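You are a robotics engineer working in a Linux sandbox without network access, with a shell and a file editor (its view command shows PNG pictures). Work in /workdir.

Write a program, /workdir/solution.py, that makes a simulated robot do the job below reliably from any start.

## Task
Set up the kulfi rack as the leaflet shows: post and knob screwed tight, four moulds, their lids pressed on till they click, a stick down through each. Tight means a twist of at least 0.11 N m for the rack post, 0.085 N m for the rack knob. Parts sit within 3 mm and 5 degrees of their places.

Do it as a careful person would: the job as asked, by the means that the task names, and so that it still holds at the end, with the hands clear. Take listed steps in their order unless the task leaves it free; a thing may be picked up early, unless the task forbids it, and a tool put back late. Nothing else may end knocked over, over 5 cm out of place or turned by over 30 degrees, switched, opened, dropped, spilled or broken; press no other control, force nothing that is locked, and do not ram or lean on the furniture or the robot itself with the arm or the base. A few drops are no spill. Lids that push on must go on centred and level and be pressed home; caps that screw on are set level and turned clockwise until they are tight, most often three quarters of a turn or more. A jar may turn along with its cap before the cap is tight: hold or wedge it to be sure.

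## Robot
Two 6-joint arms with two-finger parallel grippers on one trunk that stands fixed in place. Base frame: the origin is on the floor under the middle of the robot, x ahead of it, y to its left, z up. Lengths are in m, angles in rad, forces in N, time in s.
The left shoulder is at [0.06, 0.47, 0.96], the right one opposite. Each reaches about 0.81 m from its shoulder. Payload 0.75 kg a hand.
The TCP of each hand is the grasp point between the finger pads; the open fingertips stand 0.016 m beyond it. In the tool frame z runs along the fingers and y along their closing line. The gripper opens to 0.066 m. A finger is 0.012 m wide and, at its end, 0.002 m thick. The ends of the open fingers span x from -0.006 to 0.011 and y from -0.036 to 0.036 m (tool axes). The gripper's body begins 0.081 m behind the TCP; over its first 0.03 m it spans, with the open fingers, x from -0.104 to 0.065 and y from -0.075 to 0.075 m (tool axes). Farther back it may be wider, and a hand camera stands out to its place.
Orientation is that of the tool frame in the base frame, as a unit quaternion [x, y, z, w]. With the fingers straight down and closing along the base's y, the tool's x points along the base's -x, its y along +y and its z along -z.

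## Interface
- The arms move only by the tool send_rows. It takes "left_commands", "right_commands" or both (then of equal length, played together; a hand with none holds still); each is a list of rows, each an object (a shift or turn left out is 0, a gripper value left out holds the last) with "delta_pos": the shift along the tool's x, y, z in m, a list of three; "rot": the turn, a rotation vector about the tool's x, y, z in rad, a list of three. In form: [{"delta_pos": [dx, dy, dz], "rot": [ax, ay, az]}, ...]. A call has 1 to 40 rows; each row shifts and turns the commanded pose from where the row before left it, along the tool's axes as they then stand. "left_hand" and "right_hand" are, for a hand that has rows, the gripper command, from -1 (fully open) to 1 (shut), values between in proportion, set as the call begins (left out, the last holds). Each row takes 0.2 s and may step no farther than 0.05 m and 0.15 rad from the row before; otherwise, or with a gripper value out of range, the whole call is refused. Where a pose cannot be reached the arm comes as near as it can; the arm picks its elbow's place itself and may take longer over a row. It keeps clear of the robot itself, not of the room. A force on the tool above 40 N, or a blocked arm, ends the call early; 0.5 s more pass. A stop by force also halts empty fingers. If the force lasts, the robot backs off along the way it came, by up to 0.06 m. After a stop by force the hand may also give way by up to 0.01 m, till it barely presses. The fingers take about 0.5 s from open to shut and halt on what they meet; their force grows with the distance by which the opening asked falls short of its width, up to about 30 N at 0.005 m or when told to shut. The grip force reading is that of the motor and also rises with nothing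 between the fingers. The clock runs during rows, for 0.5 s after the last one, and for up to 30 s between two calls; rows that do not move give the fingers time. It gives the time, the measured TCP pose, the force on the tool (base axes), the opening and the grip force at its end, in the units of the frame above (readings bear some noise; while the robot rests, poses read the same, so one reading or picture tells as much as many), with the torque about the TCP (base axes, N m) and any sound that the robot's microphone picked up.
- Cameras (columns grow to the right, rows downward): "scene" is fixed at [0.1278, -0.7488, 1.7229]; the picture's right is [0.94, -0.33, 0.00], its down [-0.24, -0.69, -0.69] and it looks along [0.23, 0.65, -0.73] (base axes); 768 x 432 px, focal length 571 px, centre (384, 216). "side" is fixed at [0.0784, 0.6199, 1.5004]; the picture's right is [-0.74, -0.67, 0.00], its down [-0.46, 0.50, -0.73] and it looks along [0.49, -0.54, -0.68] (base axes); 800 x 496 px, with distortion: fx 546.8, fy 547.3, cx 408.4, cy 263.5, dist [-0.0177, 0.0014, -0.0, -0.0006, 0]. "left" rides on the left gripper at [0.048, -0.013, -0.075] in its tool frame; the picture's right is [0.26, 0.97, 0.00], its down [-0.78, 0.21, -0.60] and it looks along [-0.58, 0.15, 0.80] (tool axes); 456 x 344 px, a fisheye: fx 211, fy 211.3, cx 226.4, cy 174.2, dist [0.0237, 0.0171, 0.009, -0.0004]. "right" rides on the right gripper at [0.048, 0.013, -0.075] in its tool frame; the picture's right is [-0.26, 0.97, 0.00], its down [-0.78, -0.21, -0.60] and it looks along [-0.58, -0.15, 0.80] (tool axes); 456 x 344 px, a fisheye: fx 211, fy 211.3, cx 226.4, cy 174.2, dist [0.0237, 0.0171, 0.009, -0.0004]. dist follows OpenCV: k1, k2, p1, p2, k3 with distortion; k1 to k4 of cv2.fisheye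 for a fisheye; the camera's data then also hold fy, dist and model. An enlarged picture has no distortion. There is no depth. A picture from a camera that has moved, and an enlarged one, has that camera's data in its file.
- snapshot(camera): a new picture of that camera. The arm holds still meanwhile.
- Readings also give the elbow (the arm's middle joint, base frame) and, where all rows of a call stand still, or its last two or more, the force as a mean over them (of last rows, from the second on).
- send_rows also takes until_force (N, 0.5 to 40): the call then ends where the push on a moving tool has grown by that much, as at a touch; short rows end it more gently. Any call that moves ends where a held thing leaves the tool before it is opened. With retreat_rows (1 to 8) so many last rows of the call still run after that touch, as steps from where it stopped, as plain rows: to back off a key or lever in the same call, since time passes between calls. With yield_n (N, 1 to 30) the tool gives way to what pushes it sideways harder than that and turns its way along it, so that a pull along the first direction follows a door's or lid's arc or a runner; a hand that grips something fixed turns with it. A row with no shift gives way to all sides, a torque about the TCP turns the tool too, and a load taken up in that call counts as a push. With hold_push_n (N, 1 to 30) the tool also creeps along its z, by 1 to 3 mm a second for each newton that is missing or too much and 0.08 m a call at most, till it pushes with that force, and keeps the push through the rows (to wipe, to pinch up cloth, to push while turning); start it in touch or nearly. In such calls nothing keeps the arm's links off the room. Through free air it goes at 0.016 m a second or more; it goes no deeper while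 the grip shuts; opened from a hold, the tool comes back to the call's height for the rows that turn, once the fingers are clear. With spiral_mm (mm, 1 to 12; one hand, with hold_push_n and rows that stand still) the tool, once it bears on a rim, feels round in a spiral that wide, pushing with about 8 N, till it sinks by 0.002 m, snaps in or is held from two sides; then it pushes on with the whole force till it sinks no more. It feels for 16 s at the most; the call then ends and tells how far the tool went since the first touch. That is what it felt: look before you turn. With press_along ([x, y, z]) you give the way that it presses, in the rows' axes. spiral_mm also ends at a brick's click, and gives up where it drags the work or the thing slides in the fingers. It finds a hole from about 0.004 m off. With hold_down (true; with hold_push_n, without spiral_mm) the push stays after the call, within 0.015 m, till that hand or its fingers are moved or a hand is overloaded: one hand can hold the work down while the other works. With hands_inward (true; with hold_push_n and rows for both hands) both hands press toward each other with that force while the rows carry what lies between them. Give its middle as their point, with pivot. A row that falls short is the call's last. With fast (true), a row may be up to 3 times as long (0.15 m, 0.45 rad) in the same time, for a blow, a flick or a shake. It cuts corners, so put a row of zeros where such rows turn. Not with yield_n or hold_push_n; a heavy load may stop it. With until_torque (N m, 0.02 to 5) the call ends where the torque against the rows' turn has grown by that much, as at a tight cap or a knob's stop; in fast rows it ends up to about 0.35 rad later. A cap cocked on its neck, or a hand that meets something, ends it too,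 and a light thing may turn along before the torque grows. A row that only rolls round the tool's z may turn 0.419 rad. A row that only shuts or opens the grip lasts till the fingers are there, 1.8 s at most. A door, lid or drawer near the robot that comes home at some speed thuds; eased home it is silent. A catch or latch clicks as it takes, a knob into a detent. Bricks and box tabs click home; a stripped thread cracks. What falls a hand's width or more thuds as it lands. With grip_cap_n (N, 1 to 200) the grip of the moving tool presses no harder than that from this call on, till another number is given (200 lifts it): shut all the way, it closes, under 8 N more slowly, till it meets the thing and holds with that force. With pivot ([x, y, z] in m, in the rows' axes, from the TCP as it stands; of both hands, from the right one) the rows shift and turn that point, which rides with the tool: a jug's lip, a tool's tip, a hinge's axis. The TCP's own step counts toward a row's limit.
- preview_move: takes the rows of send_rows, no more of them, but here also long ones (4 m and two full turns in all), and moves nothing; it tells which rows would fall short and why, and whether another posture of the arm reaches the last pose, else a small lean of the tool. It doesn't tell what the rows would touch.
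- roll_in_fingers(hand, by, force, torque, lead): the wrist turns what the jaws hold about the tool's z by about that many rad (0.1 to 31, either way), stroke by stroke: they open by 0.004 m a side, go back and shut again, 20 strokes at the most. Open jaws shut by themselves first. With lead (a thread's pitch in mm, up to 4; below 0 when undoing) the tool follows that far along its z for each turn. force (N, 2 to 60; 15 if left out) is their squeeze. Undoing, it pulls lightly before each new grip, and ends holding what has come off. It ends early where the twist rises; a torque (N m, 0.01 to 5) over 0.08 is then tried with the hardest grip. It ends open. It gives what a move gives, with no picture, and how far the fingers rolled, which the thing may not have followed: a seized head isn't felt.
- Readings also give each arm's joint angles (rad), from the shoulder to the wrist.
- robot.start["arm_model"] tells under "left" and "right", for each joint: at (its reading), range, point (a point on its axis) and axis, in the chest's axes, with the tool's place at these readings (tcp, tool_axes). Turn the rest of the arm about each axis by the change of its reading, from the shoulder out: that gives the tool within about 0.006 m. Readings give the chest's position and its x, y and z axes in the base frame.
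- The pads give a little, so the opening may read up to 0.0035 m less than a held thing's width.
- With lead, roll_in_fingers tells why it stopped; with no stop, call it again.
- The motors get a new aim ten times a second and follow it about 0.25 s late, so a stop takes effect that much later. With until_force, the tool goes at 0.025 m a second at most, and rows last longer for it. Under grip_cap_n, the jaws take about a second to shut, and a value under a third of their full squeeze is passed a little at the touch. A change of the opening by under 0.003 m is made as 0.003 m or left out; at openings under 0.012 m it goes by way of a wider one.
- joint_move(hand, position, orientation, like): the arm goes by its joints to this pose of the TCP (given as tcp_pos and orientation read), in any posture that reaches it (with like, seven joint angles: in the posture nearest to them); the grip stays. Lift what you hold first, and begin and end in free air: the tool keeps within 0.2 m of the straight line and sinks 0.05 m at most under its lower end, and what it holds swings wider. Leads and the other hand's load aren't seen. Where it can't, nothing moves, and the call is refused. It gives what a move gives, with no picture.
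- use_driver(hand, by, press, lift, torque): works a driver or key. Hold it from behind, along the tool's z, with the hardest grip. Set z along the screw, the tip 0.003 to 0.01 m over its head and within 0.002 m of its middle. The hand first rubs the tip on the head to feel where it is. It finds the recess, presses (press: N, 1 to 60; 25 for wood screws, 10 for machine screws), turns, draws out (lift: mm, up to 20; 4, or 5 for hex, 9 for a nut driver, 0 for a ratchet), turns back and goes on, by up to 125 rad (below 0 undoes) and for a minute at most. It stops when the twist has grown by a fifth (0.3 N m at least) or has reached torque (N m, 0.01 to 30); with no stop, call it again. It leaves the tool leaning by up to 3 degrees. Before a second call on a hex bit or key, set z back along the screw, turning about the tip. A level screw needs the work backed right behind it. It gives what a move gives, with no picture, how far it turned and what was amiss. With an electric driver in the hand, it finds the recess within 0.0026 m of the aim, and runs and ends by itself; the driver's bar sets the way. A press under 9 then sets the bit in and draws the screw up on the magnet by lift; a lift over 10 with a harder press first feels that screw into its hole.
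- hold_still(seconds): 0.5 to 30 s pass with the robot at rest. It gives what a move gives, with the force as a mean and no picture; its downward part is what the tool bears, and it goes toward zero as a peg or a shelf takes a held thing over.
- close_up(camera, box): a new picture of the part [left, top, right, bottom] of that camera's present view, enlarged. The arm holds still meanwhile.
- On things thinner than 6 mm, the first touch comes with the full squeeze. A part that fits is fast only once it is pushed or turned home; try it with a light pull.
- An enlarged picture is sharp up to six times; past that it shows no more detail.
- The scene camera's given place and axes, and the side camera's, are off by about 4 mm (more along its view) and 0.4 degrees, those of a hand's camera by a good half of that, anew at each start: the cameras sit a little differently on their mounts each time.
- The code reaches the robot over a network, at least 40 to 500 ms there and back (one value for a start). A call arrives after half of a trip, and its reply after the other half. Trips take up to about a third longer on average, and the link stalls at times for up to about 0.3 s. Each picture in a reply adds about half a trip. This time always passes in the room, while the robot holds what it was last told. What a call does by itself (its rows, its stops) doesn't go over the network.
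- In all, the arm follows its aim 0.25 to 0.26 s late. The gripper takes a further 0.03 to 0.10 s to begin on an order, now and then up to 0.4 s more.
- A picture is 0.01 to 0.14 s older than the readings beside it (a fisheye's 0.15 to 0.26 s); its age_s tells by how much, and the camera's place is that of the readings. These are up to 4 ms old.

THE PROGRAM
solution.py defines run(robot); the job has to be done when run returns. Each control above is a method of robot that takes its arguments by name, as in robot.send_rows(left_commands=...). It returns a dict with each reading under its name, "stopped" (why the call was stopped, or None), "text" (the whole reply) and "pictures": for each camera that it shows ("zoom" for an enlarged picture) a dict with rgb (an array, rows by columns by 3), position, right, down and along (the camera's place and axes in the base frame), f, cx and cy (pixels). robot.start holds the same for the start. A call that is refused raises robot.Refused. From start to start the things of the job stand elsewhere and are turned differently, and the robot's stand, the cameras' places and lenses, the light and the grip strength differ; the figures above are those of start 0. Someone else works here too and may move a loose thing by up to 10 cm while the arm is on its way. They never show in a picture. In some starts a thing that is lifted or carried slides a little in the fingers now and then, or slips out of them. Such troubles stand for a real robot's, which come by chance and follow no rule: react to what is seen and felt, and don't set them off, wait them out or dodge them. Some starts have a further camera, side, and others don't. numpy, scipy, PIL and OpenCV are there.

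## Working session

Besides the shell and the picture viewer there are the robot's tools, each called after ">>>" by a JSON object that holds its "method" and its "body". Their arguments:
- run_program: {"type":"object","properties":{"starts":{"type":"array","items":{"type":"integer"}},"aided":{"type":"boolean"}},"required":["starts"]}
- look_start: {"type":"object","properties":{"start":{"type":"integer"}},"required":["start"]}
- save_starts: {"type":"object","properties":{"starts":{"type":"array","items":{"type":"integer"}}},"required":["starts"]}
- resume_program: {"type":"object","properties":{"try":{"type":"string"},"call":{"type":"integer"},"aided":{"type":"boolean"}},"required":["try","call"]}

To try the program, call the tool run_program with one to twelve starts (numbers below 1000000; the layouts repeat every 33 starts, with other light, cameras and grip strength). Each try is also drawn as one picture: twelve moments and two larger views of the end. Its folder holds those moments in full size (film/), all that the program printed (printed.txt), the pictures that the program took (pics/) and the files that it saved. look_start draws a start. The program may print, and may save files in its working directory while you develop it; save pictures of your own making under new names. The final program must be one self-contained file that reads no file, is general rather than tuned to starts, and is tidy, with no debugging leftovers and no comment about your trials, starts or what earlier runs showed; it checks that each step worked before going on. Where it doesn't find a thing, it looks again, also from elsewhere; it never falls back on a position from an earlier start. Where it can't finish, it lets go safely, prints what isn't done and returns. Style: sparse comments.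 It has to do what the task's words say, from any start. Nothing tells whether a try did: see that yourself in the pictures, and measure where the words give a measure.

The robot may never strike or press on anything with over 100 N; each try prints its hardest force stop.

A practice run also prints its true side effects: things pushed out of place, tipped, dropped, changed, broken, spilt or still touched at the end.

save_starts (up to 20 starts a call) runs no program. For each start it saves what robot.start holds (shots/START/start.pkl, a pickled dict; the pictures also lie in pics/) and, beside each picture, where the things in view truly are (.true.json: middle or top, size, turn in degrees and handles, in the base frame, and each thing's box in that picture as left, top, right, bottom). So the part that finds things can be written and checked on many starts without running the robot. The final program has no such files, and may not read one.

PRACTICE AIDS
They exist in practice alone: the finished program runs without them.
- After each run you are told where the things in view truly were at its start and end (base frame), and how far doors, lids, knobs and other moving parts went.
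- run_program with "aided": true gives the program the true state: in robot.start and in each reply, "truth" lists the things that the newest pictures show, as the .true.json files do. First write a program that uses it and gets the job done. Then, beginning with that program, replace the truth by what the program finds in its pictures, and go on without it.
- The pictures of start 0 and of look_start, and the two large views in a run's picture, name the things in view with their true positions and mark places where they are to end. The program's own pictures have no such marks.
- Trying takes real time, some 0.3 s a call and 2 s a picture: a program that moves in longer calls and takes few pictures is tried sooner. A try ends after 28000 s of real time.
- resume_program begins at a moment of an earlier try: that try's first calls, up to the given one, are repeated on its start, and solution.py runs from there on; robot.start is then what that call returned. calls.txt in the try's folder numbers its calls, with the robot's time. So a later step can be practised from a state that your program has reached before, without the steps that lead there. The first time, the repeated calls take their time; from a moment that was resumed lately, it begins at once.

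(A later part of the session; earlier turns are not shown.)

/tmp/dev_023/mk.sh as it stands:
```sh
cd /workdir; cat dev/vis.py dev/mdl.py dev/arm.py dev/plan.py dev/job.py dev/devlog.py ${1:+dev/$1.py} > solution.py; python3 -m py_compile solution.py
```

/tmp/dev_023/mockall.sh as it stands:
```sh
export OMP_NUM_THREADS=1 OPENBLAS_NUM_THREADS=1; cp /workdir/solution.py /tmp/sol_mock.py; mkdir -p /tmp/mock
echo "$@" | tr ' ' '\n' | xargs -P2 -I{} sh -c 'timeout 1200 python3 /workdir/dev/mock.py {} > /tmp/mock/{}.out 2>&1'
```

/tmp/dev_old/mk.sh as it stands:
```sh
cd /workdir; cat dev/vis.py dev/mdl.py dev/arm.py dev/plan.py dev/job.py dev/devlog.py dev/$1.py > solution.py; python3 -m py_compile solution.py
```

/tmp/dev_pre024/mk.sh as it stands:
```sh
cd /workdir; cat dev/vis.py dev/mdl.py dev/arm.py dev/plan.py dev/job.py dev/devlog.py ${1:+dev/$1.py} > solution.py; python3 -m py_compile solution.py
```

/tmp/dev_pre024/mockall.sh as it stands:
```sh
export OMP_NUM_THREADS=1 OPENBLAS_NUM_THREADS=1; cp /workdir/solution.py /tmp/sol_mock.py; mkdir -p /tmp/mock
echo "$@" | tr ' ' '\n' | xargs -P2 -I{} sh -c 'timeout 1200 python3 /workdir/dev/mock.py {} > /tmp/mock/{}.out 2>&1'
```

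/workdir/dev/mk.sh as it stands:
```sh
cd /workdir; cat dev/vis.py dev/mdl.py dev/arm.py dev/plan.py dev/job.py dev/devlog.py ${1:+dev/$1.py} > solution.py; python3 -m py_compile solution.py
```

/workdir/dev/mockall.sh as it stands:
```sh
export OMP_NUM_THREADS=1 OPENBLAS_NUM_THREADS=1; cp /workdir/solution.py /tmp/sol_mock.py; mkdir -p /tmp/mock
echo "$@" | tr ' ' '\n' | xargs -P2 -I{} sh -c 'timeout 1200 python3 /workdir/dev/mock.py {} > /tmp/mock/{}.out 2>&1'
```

View /tmp/a.png

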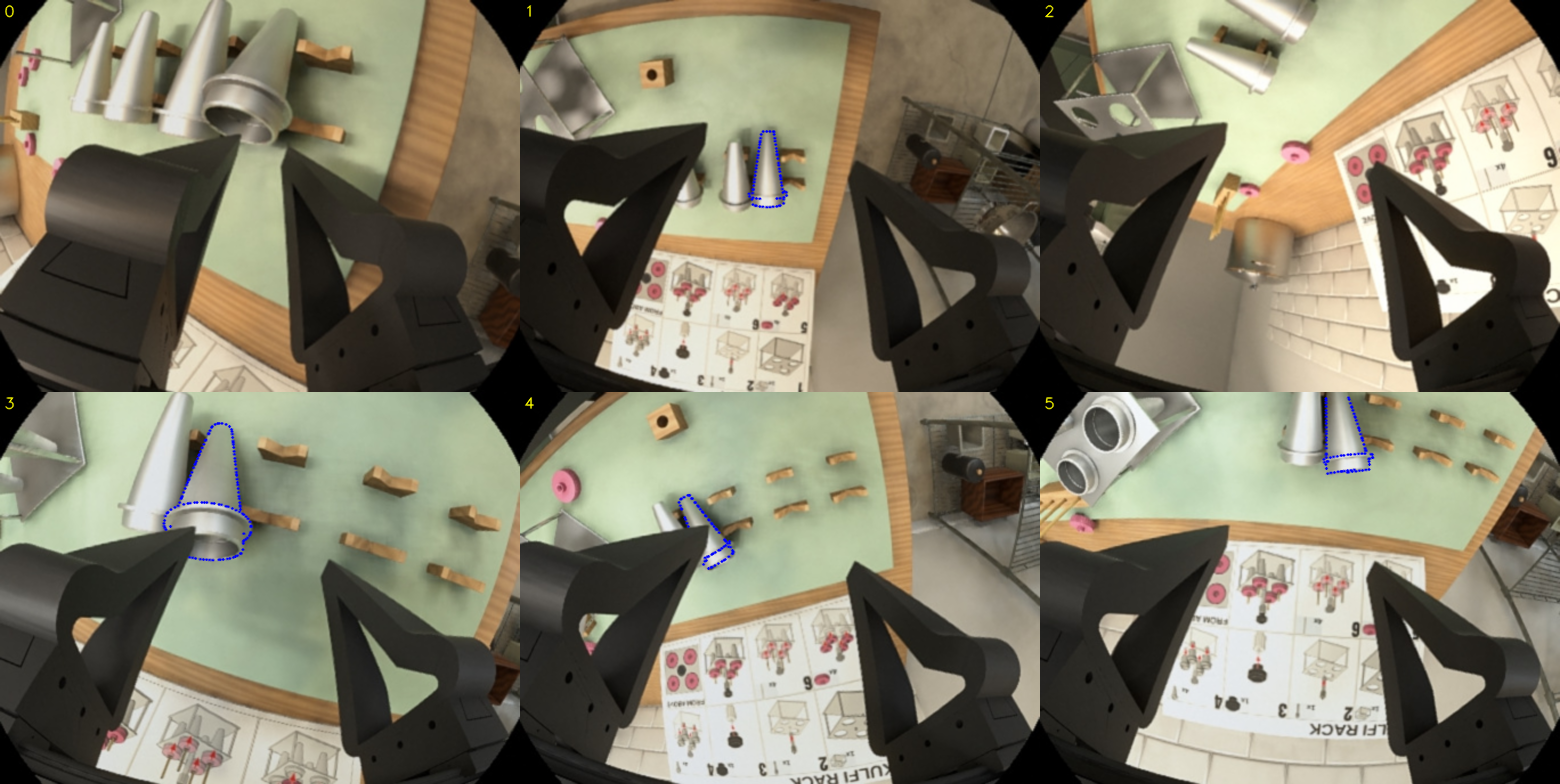

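```bash
cd /workdir; sh dev/mockall.sh 9 0; for n in 9 0; do echo == $n; tail -5 /tmp/mock/$n.out | cut -c1-300; grep -E '^##|TROUBLE|Trace|Error|plan' /tmp/mock/$n/log.txt | cut -c1-170 | head -70; done
```

```text
== 9
Stopped, as the stick does not sit right. Not done: stick 2, stick 3, stick 4
MOCK 9 placed 11 t 1599 cpu 99 pics 331 hits 11
## finding the parts t 3 cpu 0
## bringing the rack within reach t 15 cpu 5
## clear lid <[403.4 -232.5 742.0] z[0.0 -0.0 1.0]> right <[403.6 -303.1 742.0] z[0.0 0.0 1.0]> 0.141
## clear lid <[399.0 -42.6 742.0] z[0.0 0.0 1.0]> right <[463.7 -383.1 742.0] z[0.0 0.0 1.0]> 0.705
## the post t 111 cpu 14
plan Post left 0.201 ((1.5 l) (0.2 r))
## the knob t 235 cpu 24
plan Knob left 0.0228 ((3.6 l) (0.5 r))
## mould 1 t 384 cpu 32
plan Mould left 1.58 ((3.7 l) (4.2 l))
## mould 2 t 430 cpu 37
plan Mould left 2.02 ()
## spin 85
plan Mould left 2.02 ((7.1 l) (5.5 l) (11.4 r) (15.5 r))
## mould 3 t 497 cpu 44
plan Mould left 3.9 ()
## spin 95
plan Mould left 3.9 ((13 l) (10.3 l) (13.4 r) (14.3 r))
## mould 4 t 566 cpu 51
plan Mould right 7.46 ()
## spin 265
plan Mould right 8.62 ((11 r))
## lid 1 t 648 cpu 58
plan Lid right 5e-16 ((0.1 r) (0.1 r) (0.6 r) (0.2 r))
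## lid 2 t 710 cpu 65
plan Lid right 0.00571 ((0.1 r) (0.1 r) (0.4 r))
## lid 3 t 772 cpu 73
plan Lid right 0.00571 ((0.1 r) (0.1 r))
## lid 4 t 827 cpu 80
## clear stick <[633.7 -423.0 742.0] z[0.0 -0.0 1.0]> right <[408.6 26.9 742.0] z[0.0 -0.0 1.0]> 1.15
plan Lid right 4.46 ((4.6 r))
## stick 1 t 922 cpu 93
plan Stick right 0.0228 ((0.9 l) (0.9 l) (0.5 r) (0.5 r) (0 r) (0 r))
TROUBLE the stick is not where it was
plan Stick right 0.0905 ((0.9 l) (0.9 l) (0.4 r) (0.4 r) (0.1 r) (0.1 r))
TROUBLE the stick did not go in
plan Stick left 0 ((0 l) (0.1 l))
TROUBLE the stick did not go in
plan Stick left 0 ((0 l) (0.2 l))
TROUBLE the stick did not go in
plan Stick left 0 ((0 l) (0.1 l))
TROUBLE the stick did not go in
plan Stick left 0 ((0 l) (0.1 l))
TROUBLE the stick did not go in
plan Stick left 0 ((0.4 l) (0.2 l))
TROUBLE the stick did not go in
plan Stick left 0 ((0.4 l) (0.7 l))
## stick 2 t 1127 cpu 130
plan Stick right 0.0905 ((0.4 r) (0.1 r) (0.1 r))
TROUBLE the stick does not sit right
plan Stick left 0.0228 ((1.4 l) (0.4 r) (0.1 r) (0.1 r))
TROUBLE the stick is not where it was
plan Stick left 0.0228 ((1.2 l) (0.4 r) (0.1 r) (0.1 r))
TROUBLE the stick did not go in
plan Stick left 0 ((0.1 l))
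TROUBLE the stick did not go in
plan Stick left 0 ((0.2 l))
TROUBLE the stick does not sit right
plan Stick left 0.0228 ((1.2 l) (0.4 r) (0.1 r) (0.1 r))
TROUBLE the stick does not sit right
plan Stick right 1.28 ((1.4 r) (1.6 r) (1.6 r))
TROUBLE the stick is not where it was
plan Stick left 0.0228 ((1.1 l) (0.4 r) (0.1 r) (0.1 r))
TROUBLE the stick did not go in
plan Stick left 0 ((0.2 l))
TROUBLE the stick did not go in
plan Stick left 0 ((0.2 l))
TROUBLE the stick does not sit right
## end t 1599 cpu 202
== 0
Stopped, as the stick did not go in. Not done: stick 2, stick 3, stick 4
MOCK 0 placed 11 t 1374 cpu 76 pics 276 hits 9
## finding the parts t 3 cpu 0
## bringing the rack within reach t 20 cpu 6
## clear lid <[359.6 -68.2 742.0] z[-0.0 -0.0 1.0]> right <[368.7 -251.9 742.0] z[0.0 0.0 1.0]> 0.368
## the post t 77 cpu 11
plan Post left 0.203 ((0.5 l) (1.4 r))
## the knob t 211 cpu 20
plan Knob left 0.0624 ((1.2 l))
## mould 1 t 366 cpu 29
plan Mould left 0.996 ((1.4 l) (1.4 l))
## mould 2 t 421 cpu 33
plan Mould left 1.11 ((1.6 l))
## mould 3 t 470 cpu 38
plan Mould left 1.23 ()
## spin 180
plan Mould left 1.23 ((2.1 l) (2 l))
## mould 4 t 558 cpu 46
plan Mould left 1.43 ((2.7 l))
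## lid 1 t 604 cpu 51
plan Lid right 1.67e-16 ((0.8 r) (0.1 r) (0.1 r) (0.2 r))
## lid 2 t 670 cpu 58
plan Lid right 0.00571 ((0.2 r) (0.2 r) (0.2 r))
## lid 3 t 722 cpu 66
plan Lid right 0.0969 ((0.2 r) (0.2 r))
## lid 4 t 771 cpu 73
## clear stick <[578.7 -307.0 742.0] z[0.0 0.0 1.0]> right <[353.9 178.1 742.0] z[0.0 0.0 1.0]> 1.35
plan Lid right 3 ((3.5 r))
## stick 1 t 873 cpu 85
plan Stick left 0.0228 ((0.5 l) (0.5 l) (0 r) (0.8 r) (0 r) (0.2 r))
TROUBLE the fingers missed the stick
plan Stick left 0.0228 ((0.6 l) (0.6 l) (0 r) (0.8 r) (0 r) (0.2 r))
TROUBLE the stick is not where it was
plan Stick left 0.0228 ((0.6 l) (0.6 l) (0 r) (0.8 r) (0 r) (0.2 r))
TROUBLE the stick is not where it was
plan Stick left 0.0228 ((0.5 l) (0.5 l) (0 r) (0.8 r) (0 r) (0.2 r))
TROUBLE the stick did not go in
plan Stick left 0 ((0 l) (0 l))
## stick 2 t 1000 cpu 103
plan Stick right 0.0261 ((0.8 r) (0 r) (0.2 r))
TROUBLE the stick did not go in
plan Stick right 0 ((0.6 r) (0.4 r) (0.3 r))
TROUBLE the stick did not go in
plan Stick right 0 ((0.8 r) (0.9 r) (0.8 r))
TROUBLE the stick did not go in
plan Stick right 0 ((0.3 r) (0.3 r) (0.2 r))
TROUBLE the stick did not go in
plan Stick right 0 ((0.1 r) (0.2 r) (0.1 r))
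TROUBLE the stick did not go in
plan Stick right 0 ((0.1 r) (0.3 r) (0.2 r))
TROUBLE the stick does not sit right
plan Stick left 0.0228 ((0.4 l) (0.8 r) (0.1 r) (0.2 r))
TROUBLE the fingers missed the stick
plan Stick left 0.0228 ((0.4 l) (0.8 r) (0.1 r) (0.2 r))
TROUBLE the stick is not where it was
plan Stick left 0.0228 ((0.4 l) (0.8 r) (0.1 r) (0.2 r))
TROUBLE the stick did not go in
plan Stick left 0 ((-0 l))
TROUBLE the stick did not go in
## end t 1374 cpu 161
```

```bash
cd /workdir; sh dev/mk.sh stop
```

```text
(no output)
```

>>> {"method": "run_program", "body": {"starts": [62], "aided": true}}

```text
start 62: the program ran to its end; ended at 91 s after 43 calls; force stops 0; side effects: none; picture: runs/024_start62/film.png
truly, at the start (base frame, m): kulfi mould middle [0.436, 0.08, 0.775], turned -90.0 degrees; bamboo stick middle [0.529, -0.25, 0.809], turned -90.0 degrees; kulfi mould middle [0.436, 0.155, 0.775], turned -90.0 degrees; bamboo stick middle [0.529, -0.285, 0.809], turned -90.0 degrees; kulfi mould middle [0.436, 0.23, 0.775], turned -90.0 degrees; bamboo stick middle [0.529, -0.32, 0.809], turned -90.0 degrees; kulfi mould middle [0.436, 0.305, 0.775], turned -90.0 degrees; bamboo stick middle [0.529, -0.355, 0.809], turned -90.0 degrees; rack post middle [0.304, 0.13, 0.796], turned -90.0 degrees; rack knob middle [0.563, 0.172, 0.757], turned 35.0 degrees; mould lid middle [0.447, -0.308, 0.753], turned 174.0 degrees; mould lid middle [0.26, -0.161, 0.753], turned 56.0 degrees; mould lid middle [0.525, -0.433, 0.753], turned -164.0 degrees; mould lid middle [0.33, -0.06, 0.753], turned 107.0 degrees; kulfi rack middle [0.469, -0.07, 0.794], turned -90.0 degrees; green parts board middle [0.419, -0.07, 0.756], turned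 -90.0 degrees
truly, at the end (base frame, m): kulfi mould middle [0.436, 0.08, 0.775], turned -90.0 degrees; bamboo stick middle [0.529, -0.25, 0.809], turned -90.0 degrees; kulfi mould middle [0.436, 0.155, 0.775], turned -90.0 degrees; bamboo stick middle [0.529, -0.285, 0.809], turned -90.0 degrees; kulfi mould middle [0.436, 0.23, 0.775], turned -90.0 degrees; bamboo stick middle [0.529, -0.32, 0.809], turned -90.0 degrees; kulfi mould middle [0.436, 0.305, 0.775], turned -90.0 degrees; bamboo stick middle [0.529, -0.355, 0.809], turned -90.0 degrees; rack post middle [0.304, 0.13, 0.796], turned -90.0 degrees; rack knob middle [0.563, 0.172, 0.757], turned 36.0 degrees; mould lid middle [0.447, -0.308, 0.753], turned 174.0 degrees; mould lid middle [0.26, -0.161, 0.753], turned 56.0 degrees; mould lid middle [0.525, -0.433, 0.753], turned -164.0 degrees; mould lid middle [0.32, -0.238, 0.753], turned 143.0 degrees; kulfi rack middle [0.39, -0.107, 0.794], turned -90.0 degrees; green parts board middle [0.419, -0.07, 0.756], turned -90.0 degrees
CRASH ^
  File "solution.py", line 1853, in mark
    if name==STOP: raise Trouble('stop')
                   ^^^^^^^^^^^^^^^^^^^^^
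<run_path>.Trouble: stop
```

```bash
cd /workdir; sh dev/mk.sh drops
```

```text
(no output)
```

>>> {"method": "run_program", "body": {"starts": [42,62,144,53,1,4,7,8,13,14,16,17], "aided": true}}

```text
start 42: the program ran to its end; ended at 1079 s after 619 calls; force stops 0; side effects: none; picture: runs/025_start42/film.png
truly, at the start (base frame, m): kulfi mould middle [0.536, -0.02, 0.775], turned -90.0 degrees; bamboo stick middle [0.629, -0.35, 0.809], turned -90.0 degrees; kulfi mould middle [0.536, 0.055, 0.775], turned -90.0 degrees; bamboo stick middle [0.629, -0.385, 0.809], turned -90.0 degrees; kulfi mould middle [0.536, 0.13, 0.775], turned -90.0 degrees; bamboo stick middle [0.629, -0.42, 0.809], turned -90.0 degrees; kulfi mould middle [0.536, 0.205, 0.775], turned -90.0 degrees; bamboo stick middle [0.629, -0.455, 0.809], turned -90.0 degrees; rack post middle [0.404, 0.03, 0.796], turned -90.0 degrees; rack knob middle [0.373, 0.112, 0.757], turned 137.0 degrees; mould lid middle [0.598, -0.552, 0.753], turned -33.0 degrees; mould lid middle [0.397, -0.229, 0.753], turned -131.0 degrees; mould lid middle [0.393, -0.04, 0.753], turned 140.0 degrees; mould lid middle [0.71, -0.453, 0.749], turned 80.0 degrees; kulfi rack middle [0.569, -0.17, 0.794], turned -90.0 degrees; green parts board middle [0.519, -0.17, 0.756], turned -90.0 degrees
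truly, at the end (base frame, m): kulfi mould middle [0.416, -0.202, 0.804], turned -61.0 degrees; bamboo stick middle [0.629, -0.35, 0.809], turned -90.0 degrees; kulfi mould middle [0.368, -0.141, 0.804], turned -51.0 degrees; bamboo stick middle [0.629, -0.385, 0.809], turned -90.0 degrees; kulfi mould middle [0.427, -0.094, 0.804], turned -152.0 degrees; bamboo stick middle [0.629, -0.42, 0.809], turned -90.0 degrees; kulfi mould middle [0.475, -0.153, 0.804], turned -156.0 degrees; bamboo stick middle [0.629, -0.455, 0.809], turned -90.0 degrees; rack post middle [0.421, -0.148, 0.893], turned -54.0 degrees; rack knob middle [0.421, -0.148, 0.953], turned 177.0 degrees; mould lid middle [0.598, -0.552, 0.753], turned -33.0 degrees; mould lid middle [0.475, -0.153, 0.853], turned -69.0 degrees; mould lid middle [0.447, -0.316, 0.753], turned -33.0 degrees; mould lid middle [0.711, -0.453, 0.749], turned 80.0 degrees; kulfi rack middle [0.421, -0.148, 0.794], turned -51.0 degrees; green parts board middle [0.519, -0.17, 0.756], turned -90.0 degrees
Stopped, as the fingers missed the lid. Not done: lid 2, lid 3, lid 4, stick 1, stick 2, stick 3, stick 4

start 62: the program ran to its end; ended at 1741 s after 842 calls; force stops 1, the hardest at 42 N; side effects: none; picture: runs/025_start62/film.png
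truly, at the start (base frame, m): kulfi mould middle [0.436, 0.08, 0.775], turned -90.0 degrees; bamboo stick middle [0.529, -0.25, 0.809], turned -90.0 degrees; kulfi mould middle [0.436, 0.155, 0.775], turned -90.0 degrees; bamboo stick middle [0.529, -0.285, 0.809], turned -90.0 degrees; kulfi mould middle [0.436, 0.23, 0.775], turned -90.0 degrees; bamboo stick middle [0.529, -0.32, 0.809], turned -90.0 degrees; kulfi mould middle [0.436, 0.305, 0.775], turned -90.0 degrees; bamboo stick middle [0.529, -0.355, 0.809], turned -90.0 degrees; rack post middle [0.304, 0.13, 0.796], turned -90.0 degrees; rack knob middle [0.563, 0.172, 0.757], turned 35.0 degrees; mould lid middle [0.447, -0.308, 0.753], turned 174.0 degrees; mould lid middle [0.26, -0.161, 0.753], turned 56.0 degrees; mould lid middle [0.525, -0.433, 0.753], turned -164.0 degrees; mould lid middle [0.33, -0.06, 0.753], turned 107.0 degrees; kulfi rack middle [0.469, -0.07, 0.794], turned -90.0 degrees; green parts board middle [0.419, -0.07, 0.756], turned -90.0 degrees
truly, at the end (base frame, m): kulfi mould middle [0.419, -0.065, 0.804], turned 79.0 degrees; bamboo stick middle [0.484, -0.206, 0.744], turned -115.0 degrees; kulfi mould middle [0.352, -0.147, 0.804], turned 20.0 degrees; bamboo stick middle [0.427, -0.139, 0.828], turned 37.0 degrees; kulfi mould middle [0.345, -0.073, 0.804], turned -39.0 degrees; bamboo stick middle [0.419, -0.065, 0.827], turned -122.0 degrees; kulfi mould middle [0.428, -0.14, 0.804], turned 52.0 degrees; bamboo stick middle [0.352, -0.148, 0.827], turned -78.0 degrees; rack post middle [0.385, -0.107, 0.893], turned -85.0 degrees; rack knob middle [0.385, -0.107, 0.953], turned -94.0 degrees; mould lid middle [0.352, -0.147, 0.853], turned -101.0 degrees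; mould lid middle [0.345, -0.073, 0.853], turned -102.0 degrees; mould lid middle [0.419, -0.065, 0.853], turned 50.0 degrees; mould lid middle [0.428, -0.14, 0.853], turned 60.0 degrees; kulfi rack middle [0.385, -0.107, 0.794], turned -84.0 degrees
Stopped, as the fingers missed the stick. Not done: stick 4

start 144: the program ran to its end; ended at 540 s after 220 calls; force stops 0; side effects: ku post on the floor; picture: runs/025_start144/film.png
truly, at the start (base frame, m): kulfi mould middle [0.436, 0.03, 0.775], turned -90.0 degrees; bamboo stick middle [0.529, -0.3, 0.809], turned -90.0 degrees; kulfi mould middle [0.436, 0.105, 0.775], turned -90.0 degrees; bamboo stick middle [0.529, -0.335, 0.809], turned -90.0 degrees; kulfi mould middle [0.436, 0.18, 0.775], turned -90.0 degrees; bamboo stick middle [0.529, -0.37, 0.809], turned -90.0 degrees; kulfi mould middle [0.436, 0.255, 0.775], turned -90.0 degrees; bamboo stick middle [0.529, -0.405, 0.809], turned -90.0 degrees; rack post middle [0.304, 0.08, 0.796], turned -90.0 degrees; rack knob middle [0.28, 0.262, 0.757], turned 83.0 degrees; mould lid middle [0.43, -0.46, 0.753], turned 113.0 degrees; mould lid middle [0.394, -0.365, 0.753], turned 91.0 degrees; mould lid middle [0.593, -0.113, 0.753], turned 70.0 degrees; mould lid middle [0.581, -0.324, 0.753], turned 62.0 degrees; kulfi rack middle [0.469, -0.12, 0.794], turned -90.0 degrees; green parts board middle [0.419, -0.12, 0.756], turned -90.0 degrees
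truly, at the end (base frame, m): kulfi mould middle [0.436, 0.03, 0.775], turned -90.0 degrees; bamboo stick middle [0.529, -0.3, 0.809], turned -90.0 degrees; kulfi mould middle [0.436, 0.105, 0.775], turned -90.0 degrees; bamboo stick middle [0.529, -0.335, 0.809], turned -90.0 degrees; kulfi mould middle [0.436, 0.18, 0.775], turned -90.0 degrees; bamboo stick middle [0.529, -0.37, 0.809], turned -90.0 degrees; kulfi mould middle [0.436, 0.255, 0.775], turned -90.0 degrees; bamboo stick middle [0.529, -0.405, 0.809], turned -90.0 degrees; rack post middle [0.329, 0.061, 0.01], turned 96.0 degrees; rack knob middle [0.28, 0.262, 0.757], turned 83.0 degrees; mould lid middle [0.43, -0.46, 0.753], turned 113.0 degrees; mould lid middle [0.394, -0.365, 0.753], turned 91.0 degrees; mould lid middle [0.593, -0.113, 0.753], turned 70.0 degrees; mould lid middle [0.581, -0.324, 0.753], turned 62.0 degrees; kulfi rack middle [0.359, -0.114, 0.794], turned -91.0 degrees; green parts board middle [0.419, -0.12, 0.756], turned -90.0 degrees
Stopped, as a post is not to be found. Not done: the post, the knob, mould 1, mould 2, mould 3, mould 4, lid 1, lid 2, lid 3, lid 4, stick 1, stick 2, stick 3, stick 4

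start 53: the program ran to its end; ended at 74 s after 45 calls; force stops 0; side effects: none; picture: runs/025_start53/film.png
truly, at the start (base frame, m): kulfi mould middle [0.386, 0.13, 0.775], turned -90.0 degrees; bamboo stick middle [0.479, -0.2, 0.809], turned -90.0 degrees; kulfi mould middle [0.386, 0.205, 0.775], turned -90.0 degrees; bamboo stick middle [0.479, -0.235, 0.809], turned -90.0 degrees; kulfi mould middle [0.386, 0.28, 0.775], turned -90.0 degrees; bamboo stick middle [0.479, -0.27, 0.809], turned -90.0 degrees; kulfi mould middle [0.386, 0.355, 0.775], turned -90.0 degrees; bamboo stick middle [0.479, -0.305, 0.809], turned -90.0 degrees; rack post middle [0.254, 0.18, 0.796], turned -90.0 degrees; rack knob middle [0.481, 0.329, 0.757], turned 51.0 degrees; mould lid middle [0.408, -0.388, 0.753], turned 42.0 degrees; mould lid middle [0.555, -0.277, 0.751], turned 92.0 degrees; mould lid middle [0.337, -0.229, 0.753], turned 78.0 degrees; mould lid middle [0.244, -0.019, 0.753], turned 109.0 degrees; kulfi rack middle [0.419, -0.02, 0.794], turned -90.0 degrees; green parts board middle [0.369, -0.02, 0.756], turned -90.0 degrees
truly, at the end (base frame, m): kulfi mould middle [0.386, 0.13, 0.775], turned -90.0 degrees; bamboo stick middle [0.479, -0.2, 0.809], turned -90.0 degrees; kulfi mould middle [0.386, 0.205, 0.775], turned -90.0 degrees; bamboo stick middle [0.479, -0.235, 0.809], turned -90.0 degrees; kulfi mould middle [0.386, 0.28, 0.775], turned -90.0 degrees; bamboo stick middle [0.479, -0.27, 0.809], turned -90.0 degrees; kulfi mould middle [0.386, 0.355, 0.775], turned -90.0 degrees; bamboo stick middle [0.479, -0.305, 0.809], turned -90.0 degrees; rack post middle [0.254, 0.18, 0.796], turned -100.0 degrees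; rack knob middle [0.481, 0.329, 0.757], turned 51.0 degrees; mould lid middle [0.408, -0.388, 0.753], turned 42.0 degrees; mould lid middle [0.555, -0.277, 0.751], turned 92.0 degrees; mould lid middle [0.337, -0.229, 0.753], turned 78.0 degrees; mould lid middle [0.244, -0.019, 0.753], turned 109.0 degrees; kulfi rack middle [0.37, -0.087, 0.794], turned -90.0 degrees; stock pot lid middle [0.704, -0.55, 0.944], turned -78.0 degrees
Stopped, as no way to take a post. Not done: the post, the knob, mould 1, mould 2, mould 3, mould 4, lid 1, lid 2, lid 3, lid 4, stick 1, stick 2, stick 3, stick 4

start 1: the program ran to its end; ended at 1602 s after 860 calls; force stops 0; side effects: none; picture: runs/025_start1/film.png
truly, at the start (base frame, m): kulfi mould middle [0.486, 0.03, 0.775], turned -90.0 degrees; bamboo stick middle [0.579, -0.3, 0.809], turned -90.0 degrees; kulfi mould middle [0.486, 0.105, 0.775], turned -90.0 degrees; bamboo stick middle [0.579, -0.335, 0.809], turned -90.0 degrees; kulfi mould middle [0.486, 0.18, 0.775], turned -90.0 degrees; bamboo stick middle [0.579, -0.37, 0.809], turned -90.0 degrees; kulfi mould middle [0.486, 0.255, 0.775], turned -90.0 degrees; bamboo stick middle [0.579, -0.405, 0.809], turned -90.0 degrees; rack post middle [0.354, 0.08, 0.796], turned -90.0 degrees; rack knob middle [0.586, 0.248, 0.757], turned 98.0 degrees; mould lid middle [0.324, -0.468, 0.753], turned -102.0 degrees; mould lid middle [0.338, -0.368, 0.753], turned -56.0 degrees; mould lid middle [0.674, -0.246, 0.747], turned 178.0 degrees; mould lid middle [0.376, -0.173, 0.753], turned 74.0 degrees; kulfi rack middle [0.519, -0.12, 0.794], turned -90.0 degrees; green parts board middle [0.469, -0.12, 0.756], turned -90.0 degrees
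truly, at the end (base frame, m): kulfi mould middle [0.368, -0.165, 0.804], turned 20.0 degrees; bamboo stick middle [0.588, -0.365, 0.784], turned -180.0 degrees; kulfi mould middle [0.433, -0.122, 0.804], turned -99.0 degrees; bamboo stick middle [0.328, -0.104, 0.827], turned -75.0 degrees; kulfi mould middle [0.388, -0.061, 0.804], turned -155.0 degrees; bamboo stick middle [0.433, -0.122, 0.828], turned -28.0 degrees; kulfi mould middle [0.327, -0.103, 0.804], turned -12.0 degrees; bamboo stick middle [0.369, -0.165, 0.828], turned 19.0 degrees; rack post middle [0.379, -0.113, 0.893], turned 76.0 degrees; rack knob middle [0.379, -0.113, 0.953], turned 90.0 degrees; mould lid middle [0.433, -0.122, 0.853], turned 164.0 degrees; mould lid middle [0.327, -0.103, 0.853], turned 161.0 degrees; mould lid middle [0.388, -0.061, 0.853], turned 153.0 degrees; mould lid middle [0.368, -0.165, 0.853], turned 143.0 degrees; kulfi rack middle [0.379, -0.113, 0.794], turned -145.0 degrees
Stopped, as the fingers missed the stick. Not done: stick 4

start 4: the program ran to its end; ended at 1347 s after 794 calls; force stops 0; side effects: none; picture: runs/025_start4/film.png
truly, at the start (base frame, m): kulfi mould middle [0.436, 0.08, 0.775], turned -90.0 degrees; bamboo stick middle [0.529, -0.25, 0.809], turned -90.0 degrees; kulfi mould middle [0.436, 0.155, 0.775], turned -90.0 degrees; bamboo stick middle [0.529, -0.285, 0.809], turned -90.0 degrees; kulfi mould middle [0.436, 0.23, 0.775], turned -90.0 degrees; bamboo stick middle [0.529, -0.32, 0.809], turned -90.0 degrees; kulfi mould middle [0.436, 0.305, 0.775], turned -90.0 degrees; bamboo stick middle [0.529, -0.355, 0.809], turned -90.0 degrees; rack post middle [0.304, 0.13, 0.796], turned -90.0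 degrees; rack knob middle [0.246, 0.277, 0.757], turned 102.0 degrees; mould lid middle [0.622, -0.305, 0.747], turned 66.0 degrees; mould lid middle [0.469, -0.423, 0.753], turned -4.0 degrees; mould lid middle [0.377, -0.297, 0.753], turned 151.0 degrees; mould lid middle [0.298, -0.16, 0.753], turned -42.0 degrees; kulfi rack middle [0.469, -0.07, 0.794], turned -90.0 degrees; green parts board middle [0.419, -0.07, 0.756], turned -90.0 degrees
truly, at the end (base frame, m): kulfi mould middle [0.383, -0.042, 0.804], turned 109.0 degrees; bamboo stick middle [0.31, -0.06, 0.827], turned 92.0 degrees; kulfi mould middle [0.4, -0.114, 0.804], turned 55.0 degrees; bamboo stick middle [0.384, -0.041, 0.828], turned -73.0 degrees; kulfi mould middle [0.327, -0.134, 0.804], turned -32.0 degrees; bamboo stick middle [0.4, -0.115, 0.827], turned 43.0 degrees; kulfi mould middle [0.31, -0.06, 0.804], turned -32.0 degrees; bamboo stick middle [0.328, -0.134, 0.827], turned -46.0 degrees; rack post middle [0.355, -0.087, 0.893], turned 14.0 degrees; rack knob middle [0.355, -0.087, 0.953], turned -82.0 degrees; mould lid middle [0.31, -0.06, 0.853], turned -50.0 degrees; mould lid middle [0.4, -0.114, 0.853], turned 16.0 degrees; mould lid middle [0.383, -0.042, 0.853], turned -36.0 degrees; mould lid middle [0.327, -0.134, 0.853], turned -69.0 degrees; kulfi rack middle [0.355, -0.087, 0.794], turned 14.0 degrees
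The kulfi rack is set up.

start 7: the program ran to its end; ended at 1297 s after 797 calls; force stops 2, the hardest at 40 N; side effects: ku stick1 is still touched; picture: runs/025_start7/film.png
truly, at the start (base frame, m): kulfi mould middle [0.486, 0.03, 0.775], turned -90.0 degrees; bamboo stick middle [0.579, -0.3, 0.809], turned -90.0 degrees; kulfi mould middle [0.486, 0.105, 0.775], turned -90.0 degrees; bamboo stick middle [0.579, -0.335, 0.809], turned -90.0 degrees; kulfi mould middle [0.486, 0.18, 0.775], turned -90.0 degrees; bamboo stick middle [0.579, -0.37, 0.809], turned -90.0 degrees; kulfi mould middle [0.486, 0.255, 0.775], turned -90.0 degrees; bamboo stick middle [0.579, -0.405, 0.809], turned -90.0 degrees; rack post middle [0.354, 0.08, 0.796], turned -90.0 degrees; rack knob middle [0.364, 0.243, 0.757], turned 70.0 degrees; mould lid middle [0.364, -0.181, 0.753], turned -26.0 degrees; mould lid middle [0.385, -0.056, 0.753], turned 132.0 degrees; mould lid middle [0.644, -0.343, 0.753], turned 88.0 degrees; mould lid middle [0.668, -0.219, 0.748], turned -1.0 degrees; kulfi rack middle [0.519, -0.12, 0.794], turned -90.0 degrees; green parts board middle [0.469, -0.12, 0.756], turned -90.0 degrees
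truly, at the end (base frame, m): kulfi mould middle [0.348, -0.079, 0.804], turned -146.0 degrees; bamboo stick middle [0.418, -0.1, 0.827], turned 45.0 degrees; kulfi mould middle [0.419, -0.099, 0.804], turned 151.0 degrees; bamboo stick middle [0.606, -0.296, 0.77], turned 88.0 degrees; kulfi mould middle [0.327, -0.152, 0.804], turned -33.0 degrees; bamboo stick middle [0.403, -0.17, 0.827], turned 34.0 degrees; kulfi mould middle [0.402, -0.171, 0.804], turned 59.0 degrees; bamboo stick middle [0.347, -0.078, 0.827], turned -127.0 degrees; rack post middle [0.374, -0.125, 0.893], turned -19.0 degrees; rack knob middle [0.374, -0.125, 0.953], turned -105.0 degrees; mould lid middle [0.419, -0.099, 0.853], turned 24.0 degrees; mould lid middle [0.348, -0.079, 0.853], turned 76.0 degrees; mould lid middle [0.327, -0.152, 0.853], turned 119.0 degrees; mould lid middle [0.402, -0.171, 0.853], turned 154.0 degrees; green parts board middle [0.466, -0.121, 0.756], turned -90.0 degrees; kulfi rack middle [0.374, -0.125, 0.794], turned -15.0 degrees
Stopped, as no way to put a part aside. Not done: stick 4

start 8: the program ran to its end; ended at 610 s after 222 calls; force stops 0; side effects: none; picture: runs/025_start8/film.png
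truly, at the start (base frame, m): kulfi mould middle [0.436, 0.13, 0.775], turned -90.0 degrees; bamboo stick middle [0.529, -0.2, 0.809], turned -90.0 degrees; kulfi mould middle [0.436, 0.205, 0.775], turned -90.0 degrees; bamboo stick middle [0.529, -0.235, 0.809], turned -90.0 degrees; kulfi mould middle [0.436, 0.28, 0.775], turned -90.0 degrees; bamboo stick middle [0.529, -0.27, 0.809], turned -90.0 degrees; kulfi mould middle [0.436, 0.355, 0.775], turned -90.0 degrees; bamboo stick middle [0.529, -0.305, 0.809], turned -90.0 degrees; rack post middle [0.304, 0.18, 0.796], turned -90.0 degrees; rack knob middle [0.259, 0.117, 0.757], turned 135.0 degrees; mould lid middle [0.266, -0.284, 0.753], turned -179.0 degrees; mould lid middle [0.622, -0.161, 0.747], turned 121.0 degrees; mould lid middle [0.342, -0.332, 0.753], turned -99.0 degrees; mould lid middle [0.352, -0.092, 0.753], turned -8.0 degrees; kulfi rack middle [0.469, -0.02, 0.794], turned -90.0 degrees; green parts board middle [0.419, -0.02, 0.756], turned -90.0 degrees
truly, at the end (base frame, m): kulfi mould middle [0.436, 0.13, 0.775], turned -90.0 degrees; bamboo stick middle [0.529, -0.2, 0.809], turned -90.0 degrees; kulfi mould middle [0.436, 0.205, 0.775], turned -90.0 degrees; bamboo stick middle [0.529, -0.235, 0.809], turned -90.0 degrees; kulfi mould middle [0.436, 0.28, 0.775], turned -90.0 degrees; bamboo stick middle [0.529, -0.27, 0.809], turned -90.0 degrees; kulfi mould middle [0.436, 0.355, 0.775], turned -90.0 degrees; bamboo stick middle [0.529, -0.305, 0.809], turned -90.0 degrees; rack post middle [0.363, 0.179, 0.765], turned -86.0 degrees; rack knob middle [0.259, 0.117, 0.757], turned 135.0 degrees; mould lid middle [0.266, -0.284, 0.753], turned -179.0 degrees; mould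 lid middle [0.622, -0.161, 0.747], turned 121.0 degrees; mould lid middle [0.342, -0.332, 0.753], turned -99.0 degrees; mould lid middle [0.4, -0.25, 0.753], turned -64.0 degrees; kulfi rack middle [0.36, -0.102, 0.794], turned -91.0 degrees
Stopped, as a post is not to be found. Not done: the post, the knob, mould 1, mould 2, mould 3, mould 4, lid 1, lid 2, lid 3, lid 4, stick 1, stick 2, stick 3, stick 4

start 13: the program ran to its end; ended at 1746 s after 936 calls; force stops 0; side effects: none; picture: runs/025_start13/film.png
truly, at the start (base frame, m): kulfi mould middle [0.486, 0.03, 0.775], turned -90.0 degrees; bamboo stick middle [0.579, -0.3, 0.809], turned -90.0 degrees; kulfi mould middle [0.486, 0.105, 0.775], turned -90.0 degrees; bamboo stick middle [0.579, -0.335, 0.809], turned -90.0 degrees; kulfi mould middle [0.486, 0.18, 0.775], turned -90.0 degrees; bamboo stick middle [0.579, -0.37, 0.809], turned -90.0 degrees; kulfi mould middle [0.486, 0.255, 0.775], turned -90.0 degrees; bamboo stick middle [0.579, -0.405, 0.809], turned -90.0 degrees; rack post middle [0.354, 0.08, 0.796], turned -90.0 degrees; rack knob middle [0.328, 0.216, 0.757], turned 125.0 degrees; mould lid middle [0.37, -0.176, 0.753], turned -117.0 degrees; mould lid middle [0.488, -0.266, 0.753], turned 118.0 degrees; mould lid middle [0.665, -0.205, 0.748], turned 110.0 degrees; mould lid middle [0.402, -0.413, 0.753], turned -81.0 degrees; kulfi rack middle [0.519, -0.12, 0.794], turned -90.0 degrees; green parts board middle [0.469, -0.12, 0.756], turned -90.0 degrees
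truly, at the end (base frame, m): kulfi mould middle [0.433, -0.109, 0.804], turned 120.0 degrees; bamboo stick middle [0.642, -0.329, 0.744], turned -136.0 degrees; kulfi mould middle [0.377, -0.056, 0.804], turned -148.0 degrees; bamboo stick middle [0.432, -0.11, 0.827], turned -114.0 degrees; kulfi mould middle [0.326, -0.112, 0.804], turned -7.0 degrees; bamboo stick middle [0.378, -0.056, 0.827], turned -122.0 degrees; kulfi mould middle [0.382, -0.164, 0.804], turned 120.0 degrees; bamboo stick middle [0.381, -0.165, 0.828], turned -30.0 degrees; rack post middle [0.379, -0.111, 0.893], turned -22.0 degrees; rack knob middle [0.379, -0.111, 0.953], turned 47.0 degrees; mould lid middle [0.377, -0.056, 0.853], turned 124.0 degrees; mould lid middle [0.382, -0.164, 0.853], turned 102.0 degrees; mould lid middle [0.326, -0.112, 0.853], turned 39.0 degrees; mould lid middle [0.433, -0.109, 0.853], turned -123.0 degrees; kulfi rack middle [0.379, -0.111, 0.794], turned -43.0 degrees
Stopped, as the fingers missed the stick. Not done: stick 4

start 14: the program ran to its end; ended at 141 s after 77 calls; force stops 0; side effects: none; picture: runs/025_start14/film.png
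truly, at the start (base frame, m): kulfi mould middle [0.386, 0.13, 0.775], turned -90.0 degrees; bamboo stick middle [0.479, -0.2, 0.809], turned -90.0 degrees; kulfi mould middle [0.386, 0.205, 0.775], turned -90.0 degrees; bamboo stick middle [0.479, -0.235, 0.809], turned -90.0 degrees; kulfi mould middle [0.386, 0.28, 0.775], turned -90.0 degrees; bamboo stick middle [0.479, -0.27, 0.809], turned -90.0 degrees; kulfi mould middle [0.386, 0.355, 0.775], turned -90.0 degrees; bamboo stick middle [0.479, -0.305, 0.809], turned -90.0 degrees; rack post middle [0.254, 0.18, 0.796], turned -90.0 degrees; rack knob middle [0.268, -0.068, 0.757], turned -58.0 degrees; mould lid middle [0.274, 0.086, 0.753], turned 23.0 degrees; mould lid middle [0.479, -0.379, 0.753], turned 135.0 degrees; mould lid middle [0.22, -0.361, 0.753], turned 115.0 degrees; mould lid middle [0.352, -0.387, 0.753], turned 22.0 degrees; kulfi rack middle [0.419, -0.02, 0.794], turned -90.0 degrees; green parts board middle [0.369, -0.02, 0.756], turned -90.0 degrees
truly, at the end (base frame, m): kulfi mould middle [0.386, 0.13, 0.775], turned -90.0 degrees; bamboo stick middle [0.479, -0.2, 0.809], turned -90.0 degrees; kulfi mould middle [0.386, 0.205, 0.775], turned -90.0 degrees; bamboo stick middle [0.479, -0.235, 0.809], turned -90.0 degrees; kulfi mould middle [0.386, 0.28, 0.775], turned -90.0 degrees; bamboo stick middle [0.479, -0.27, 0.809], turned -90.0 degrees; kulfi mould middle [0.386, 0.355, 0.775], turned -90.0 degrees; bamboo stick middle [0.479, -0.305, 0.809], turned -90.0 degrees; rack post middle [0.219, 0.121, 0.752], turned 128.0 degrees; rack knob middle [0.23, 0.014, 0.757], turned -34.0 degrees; mould lid middle [0.356, 0.079, 0.753], turned 98.0 degrees; mould lid middle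 [0.479, -0.379, 0.753], turned 135.0 degrees; mould lid middle [0.22, -0.361, 0.753], turned 115.0 degrees; mould lid middle [0.352, -0.387, 0.753], turned 22.0 degrees; kulfi rack middle [0.354, -0.1, 0.794], turned -91.0 degrees; stock pot lid middle [0.704, -0.55, 0.944], turned -78.0 degrees
Stopped, as no way to take a post. Not done: the post, the knob, mould 1, mould 2, mould 3, mould 4, lid 1, lid 2, lid 3, lid 4, stick 1, stick 2, stick 3, stick 4

start 16: the program ran to its end; ended at 1525 s after 705 calls; force stops 1, the hardest at 40 N; side effects: none; picture: runs/025_start16/film.png
truly, at the start (base frame, m): kulfi mould middle [0.436, 0.08, 0.775], turned -90.0 degrees; bamboo stick middle [0.529, -0.25, 0.809], turned -90.0 degrees; kulfi mould middle [0.436, 0.155, 0.775], turned -90.0 degrees; bamboo stick middle [0.529, -0.285, 0.809], turned -90.0 degrees; kulfi mould middle [0.436, 0.23, 0.775], turned -90.0 degrees; bamboo stick middle [0.529, -0.32, 0.809], turned -90.0 degrees; kulfi mould middle [0.436, 0.305, 0.775], turned -90.0 degrees; bamboo stick middle [0.529, -0.355, 0.809], turned -90.0 degrees; rack post middle [0.304, 0.13, 0.796], turned -90.0 degrees; rack knob middle [0.275, -0.03, 0.757], turned 52.0 degrees; mould lid middle [0.583, -0.37, 0.753], turned 73.0 degrees; mould lid middle [0.585, -0.246, 0.753], turned 31.0 degrees; mould lid middle [0.586, -0.093, 0.753], turned -176.0 degrees; mould lid middle [0.48, -0.351, 0.753], turned 12.0 degrees; kulfi rack middle [0.469, -0.07, 0.794], turned -90.0 degrees; green parts board middle [0.419, -0.07, 0.756], turned -90.0 degrees
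truly, at the end (base frame, m): kulfi mould middle [0.422, -0.094, 0.804], turned 119.0 degrees; bamboo stick middle [0.422, -0.094, 0.827], turned 40.0 degrees; kulfi mould middle [0.349, -0.072, 0.804], turned -15.0 degrees; bamboo stick middle [0.349, -0.072, 0.827], turned 174.0 degrees; kulfi mould middle [0.328, -0.146, 0.804], turned -46.0 degrees; bamboo stick middle [0.401, -0.165, 0.827], turned -45.0 degrees; kulfi mould middle [0.401, -0.166, 0.804], turned 47.0 degrees; bamboo stick middle [0.328, -0.146, 0.827], turned -75.0 degrees; rack post middle [0.374, -0.119, 0.893], turned 128.0 degrees; rack knob middle [0.374, -0.119, 0.953], turned 141.0 degrees; mould lid middle [0.401, -0.166, 0.853], turned 66.0 degrees; mould lid middle [0.328, -0.146, 0.853], turned 59.0 degrees; mould lid middle [0.349, -0.072, 0.853], turned 140.0 degrees; mould lid middle [0.422, -0.094, 0.853], turned -164.0 degrees; kulfi rack middle [0.374, -0.119, 0.794], turned -16.0 degrees
The kulfi rack is set up.

start 17: the program ran to its end; ended at 1776 s after 909 calls; force stops 0; side effects: none; picture: runs/025_start17/film.png
truly, at the start (base frame, m): kulfi mould middle [0.386, 0.13, 0.775], turned -90.0 degrees; bamboo stick middle [0.479, -0.2, 0.809], turned -90.0 degrees; kulfi mould middle [0.386, 0.205, 0.775], turned -90.0 degrees; bamboo stick middle [0.479, -0.235, 0.809], turned -90.0 degrees; kulfi mould middle [0.386, 0.28, 0.775], turned -90.0 degrees; bamboo stick middle [0.479, -0.27, 0.809], turned -90.0 degrees; kulfi mould middle [0.386, 0.355, 0.775], turned -90.0 degrees; bamboo stick middle [0.479, -0.305, 0.809], turned -90.0 degrees; rack post middle [0.254, 0.18, 0.796], turned -90.0 degrees; rack knob middle [0.258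, 0.017, 0.757], turned -174.0 degrees; mould lid middle [0.47, -0.142, 0.753], turned 170.0 degrees; mould lid middle [0.535, -0.285, 0.753], turned -57.0 degrees; mould lid middle [0.424, -0.222, 0.753], turned 119.0 degrees; mould lid middle [0.394, -0.318, 0.753], turned 50.0 degrees; kulfi rack middle [0.419, -0.02, 0.794], turned -90.0 degrees; green parts board middle [0.369, -0.02, 0.756], turned -90.0 degrees
truly, at the end (base frame, m): kulfi mould middle [0.319, -0.059, 0.804], turned -169.0 degrees; bamboo stick middle [0.518, -0.234, 0.744], turned -9.0 degrees; kulfi mould middle [0.311, -0.133, 0.804], turned -52.0 degrees; bamboo stick middle [0.319, -0.059, 0.828], turned 40.0 degrees; kulfi mould middle [0.395, -0.069, 0.804], turned 135.0 degrees; bamboo stick middle [0.31, -0.133, 0.827], turned -93.0 degrees; kulfi mould middle [0.387, -0.144, 0.804], turned 128.0 degrees; bamboo stick middle [0.394, -0.068, 0.828], turned 125.0 degrees; rack post middle [0.353, -0.101, 0.893], turned -173.0 degrees; rack knob middle [0.353, -0.101, 0.953], turned -8.0 degrees; mould lid middle [0.319, -0.059, 0.853], turned 164.0 degrees; mould lid middle [0.395, -0.069, 0.853], turned -9.0 degrees; mould lid middle [0.387, -0.144, 0.853], turned 175.0 degrees; mould lid middle [0.311, -0.133, 0.853], turned 51.0 degrees; kulfi rack middle [0.353, -0.101, 0.794], turned 173.0 degrees; stock pot lid middle [0.704, -0.55, 0.944], turned -78.0 degrees
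Stopped, as no way to take a stick. Not done: stick 4
```

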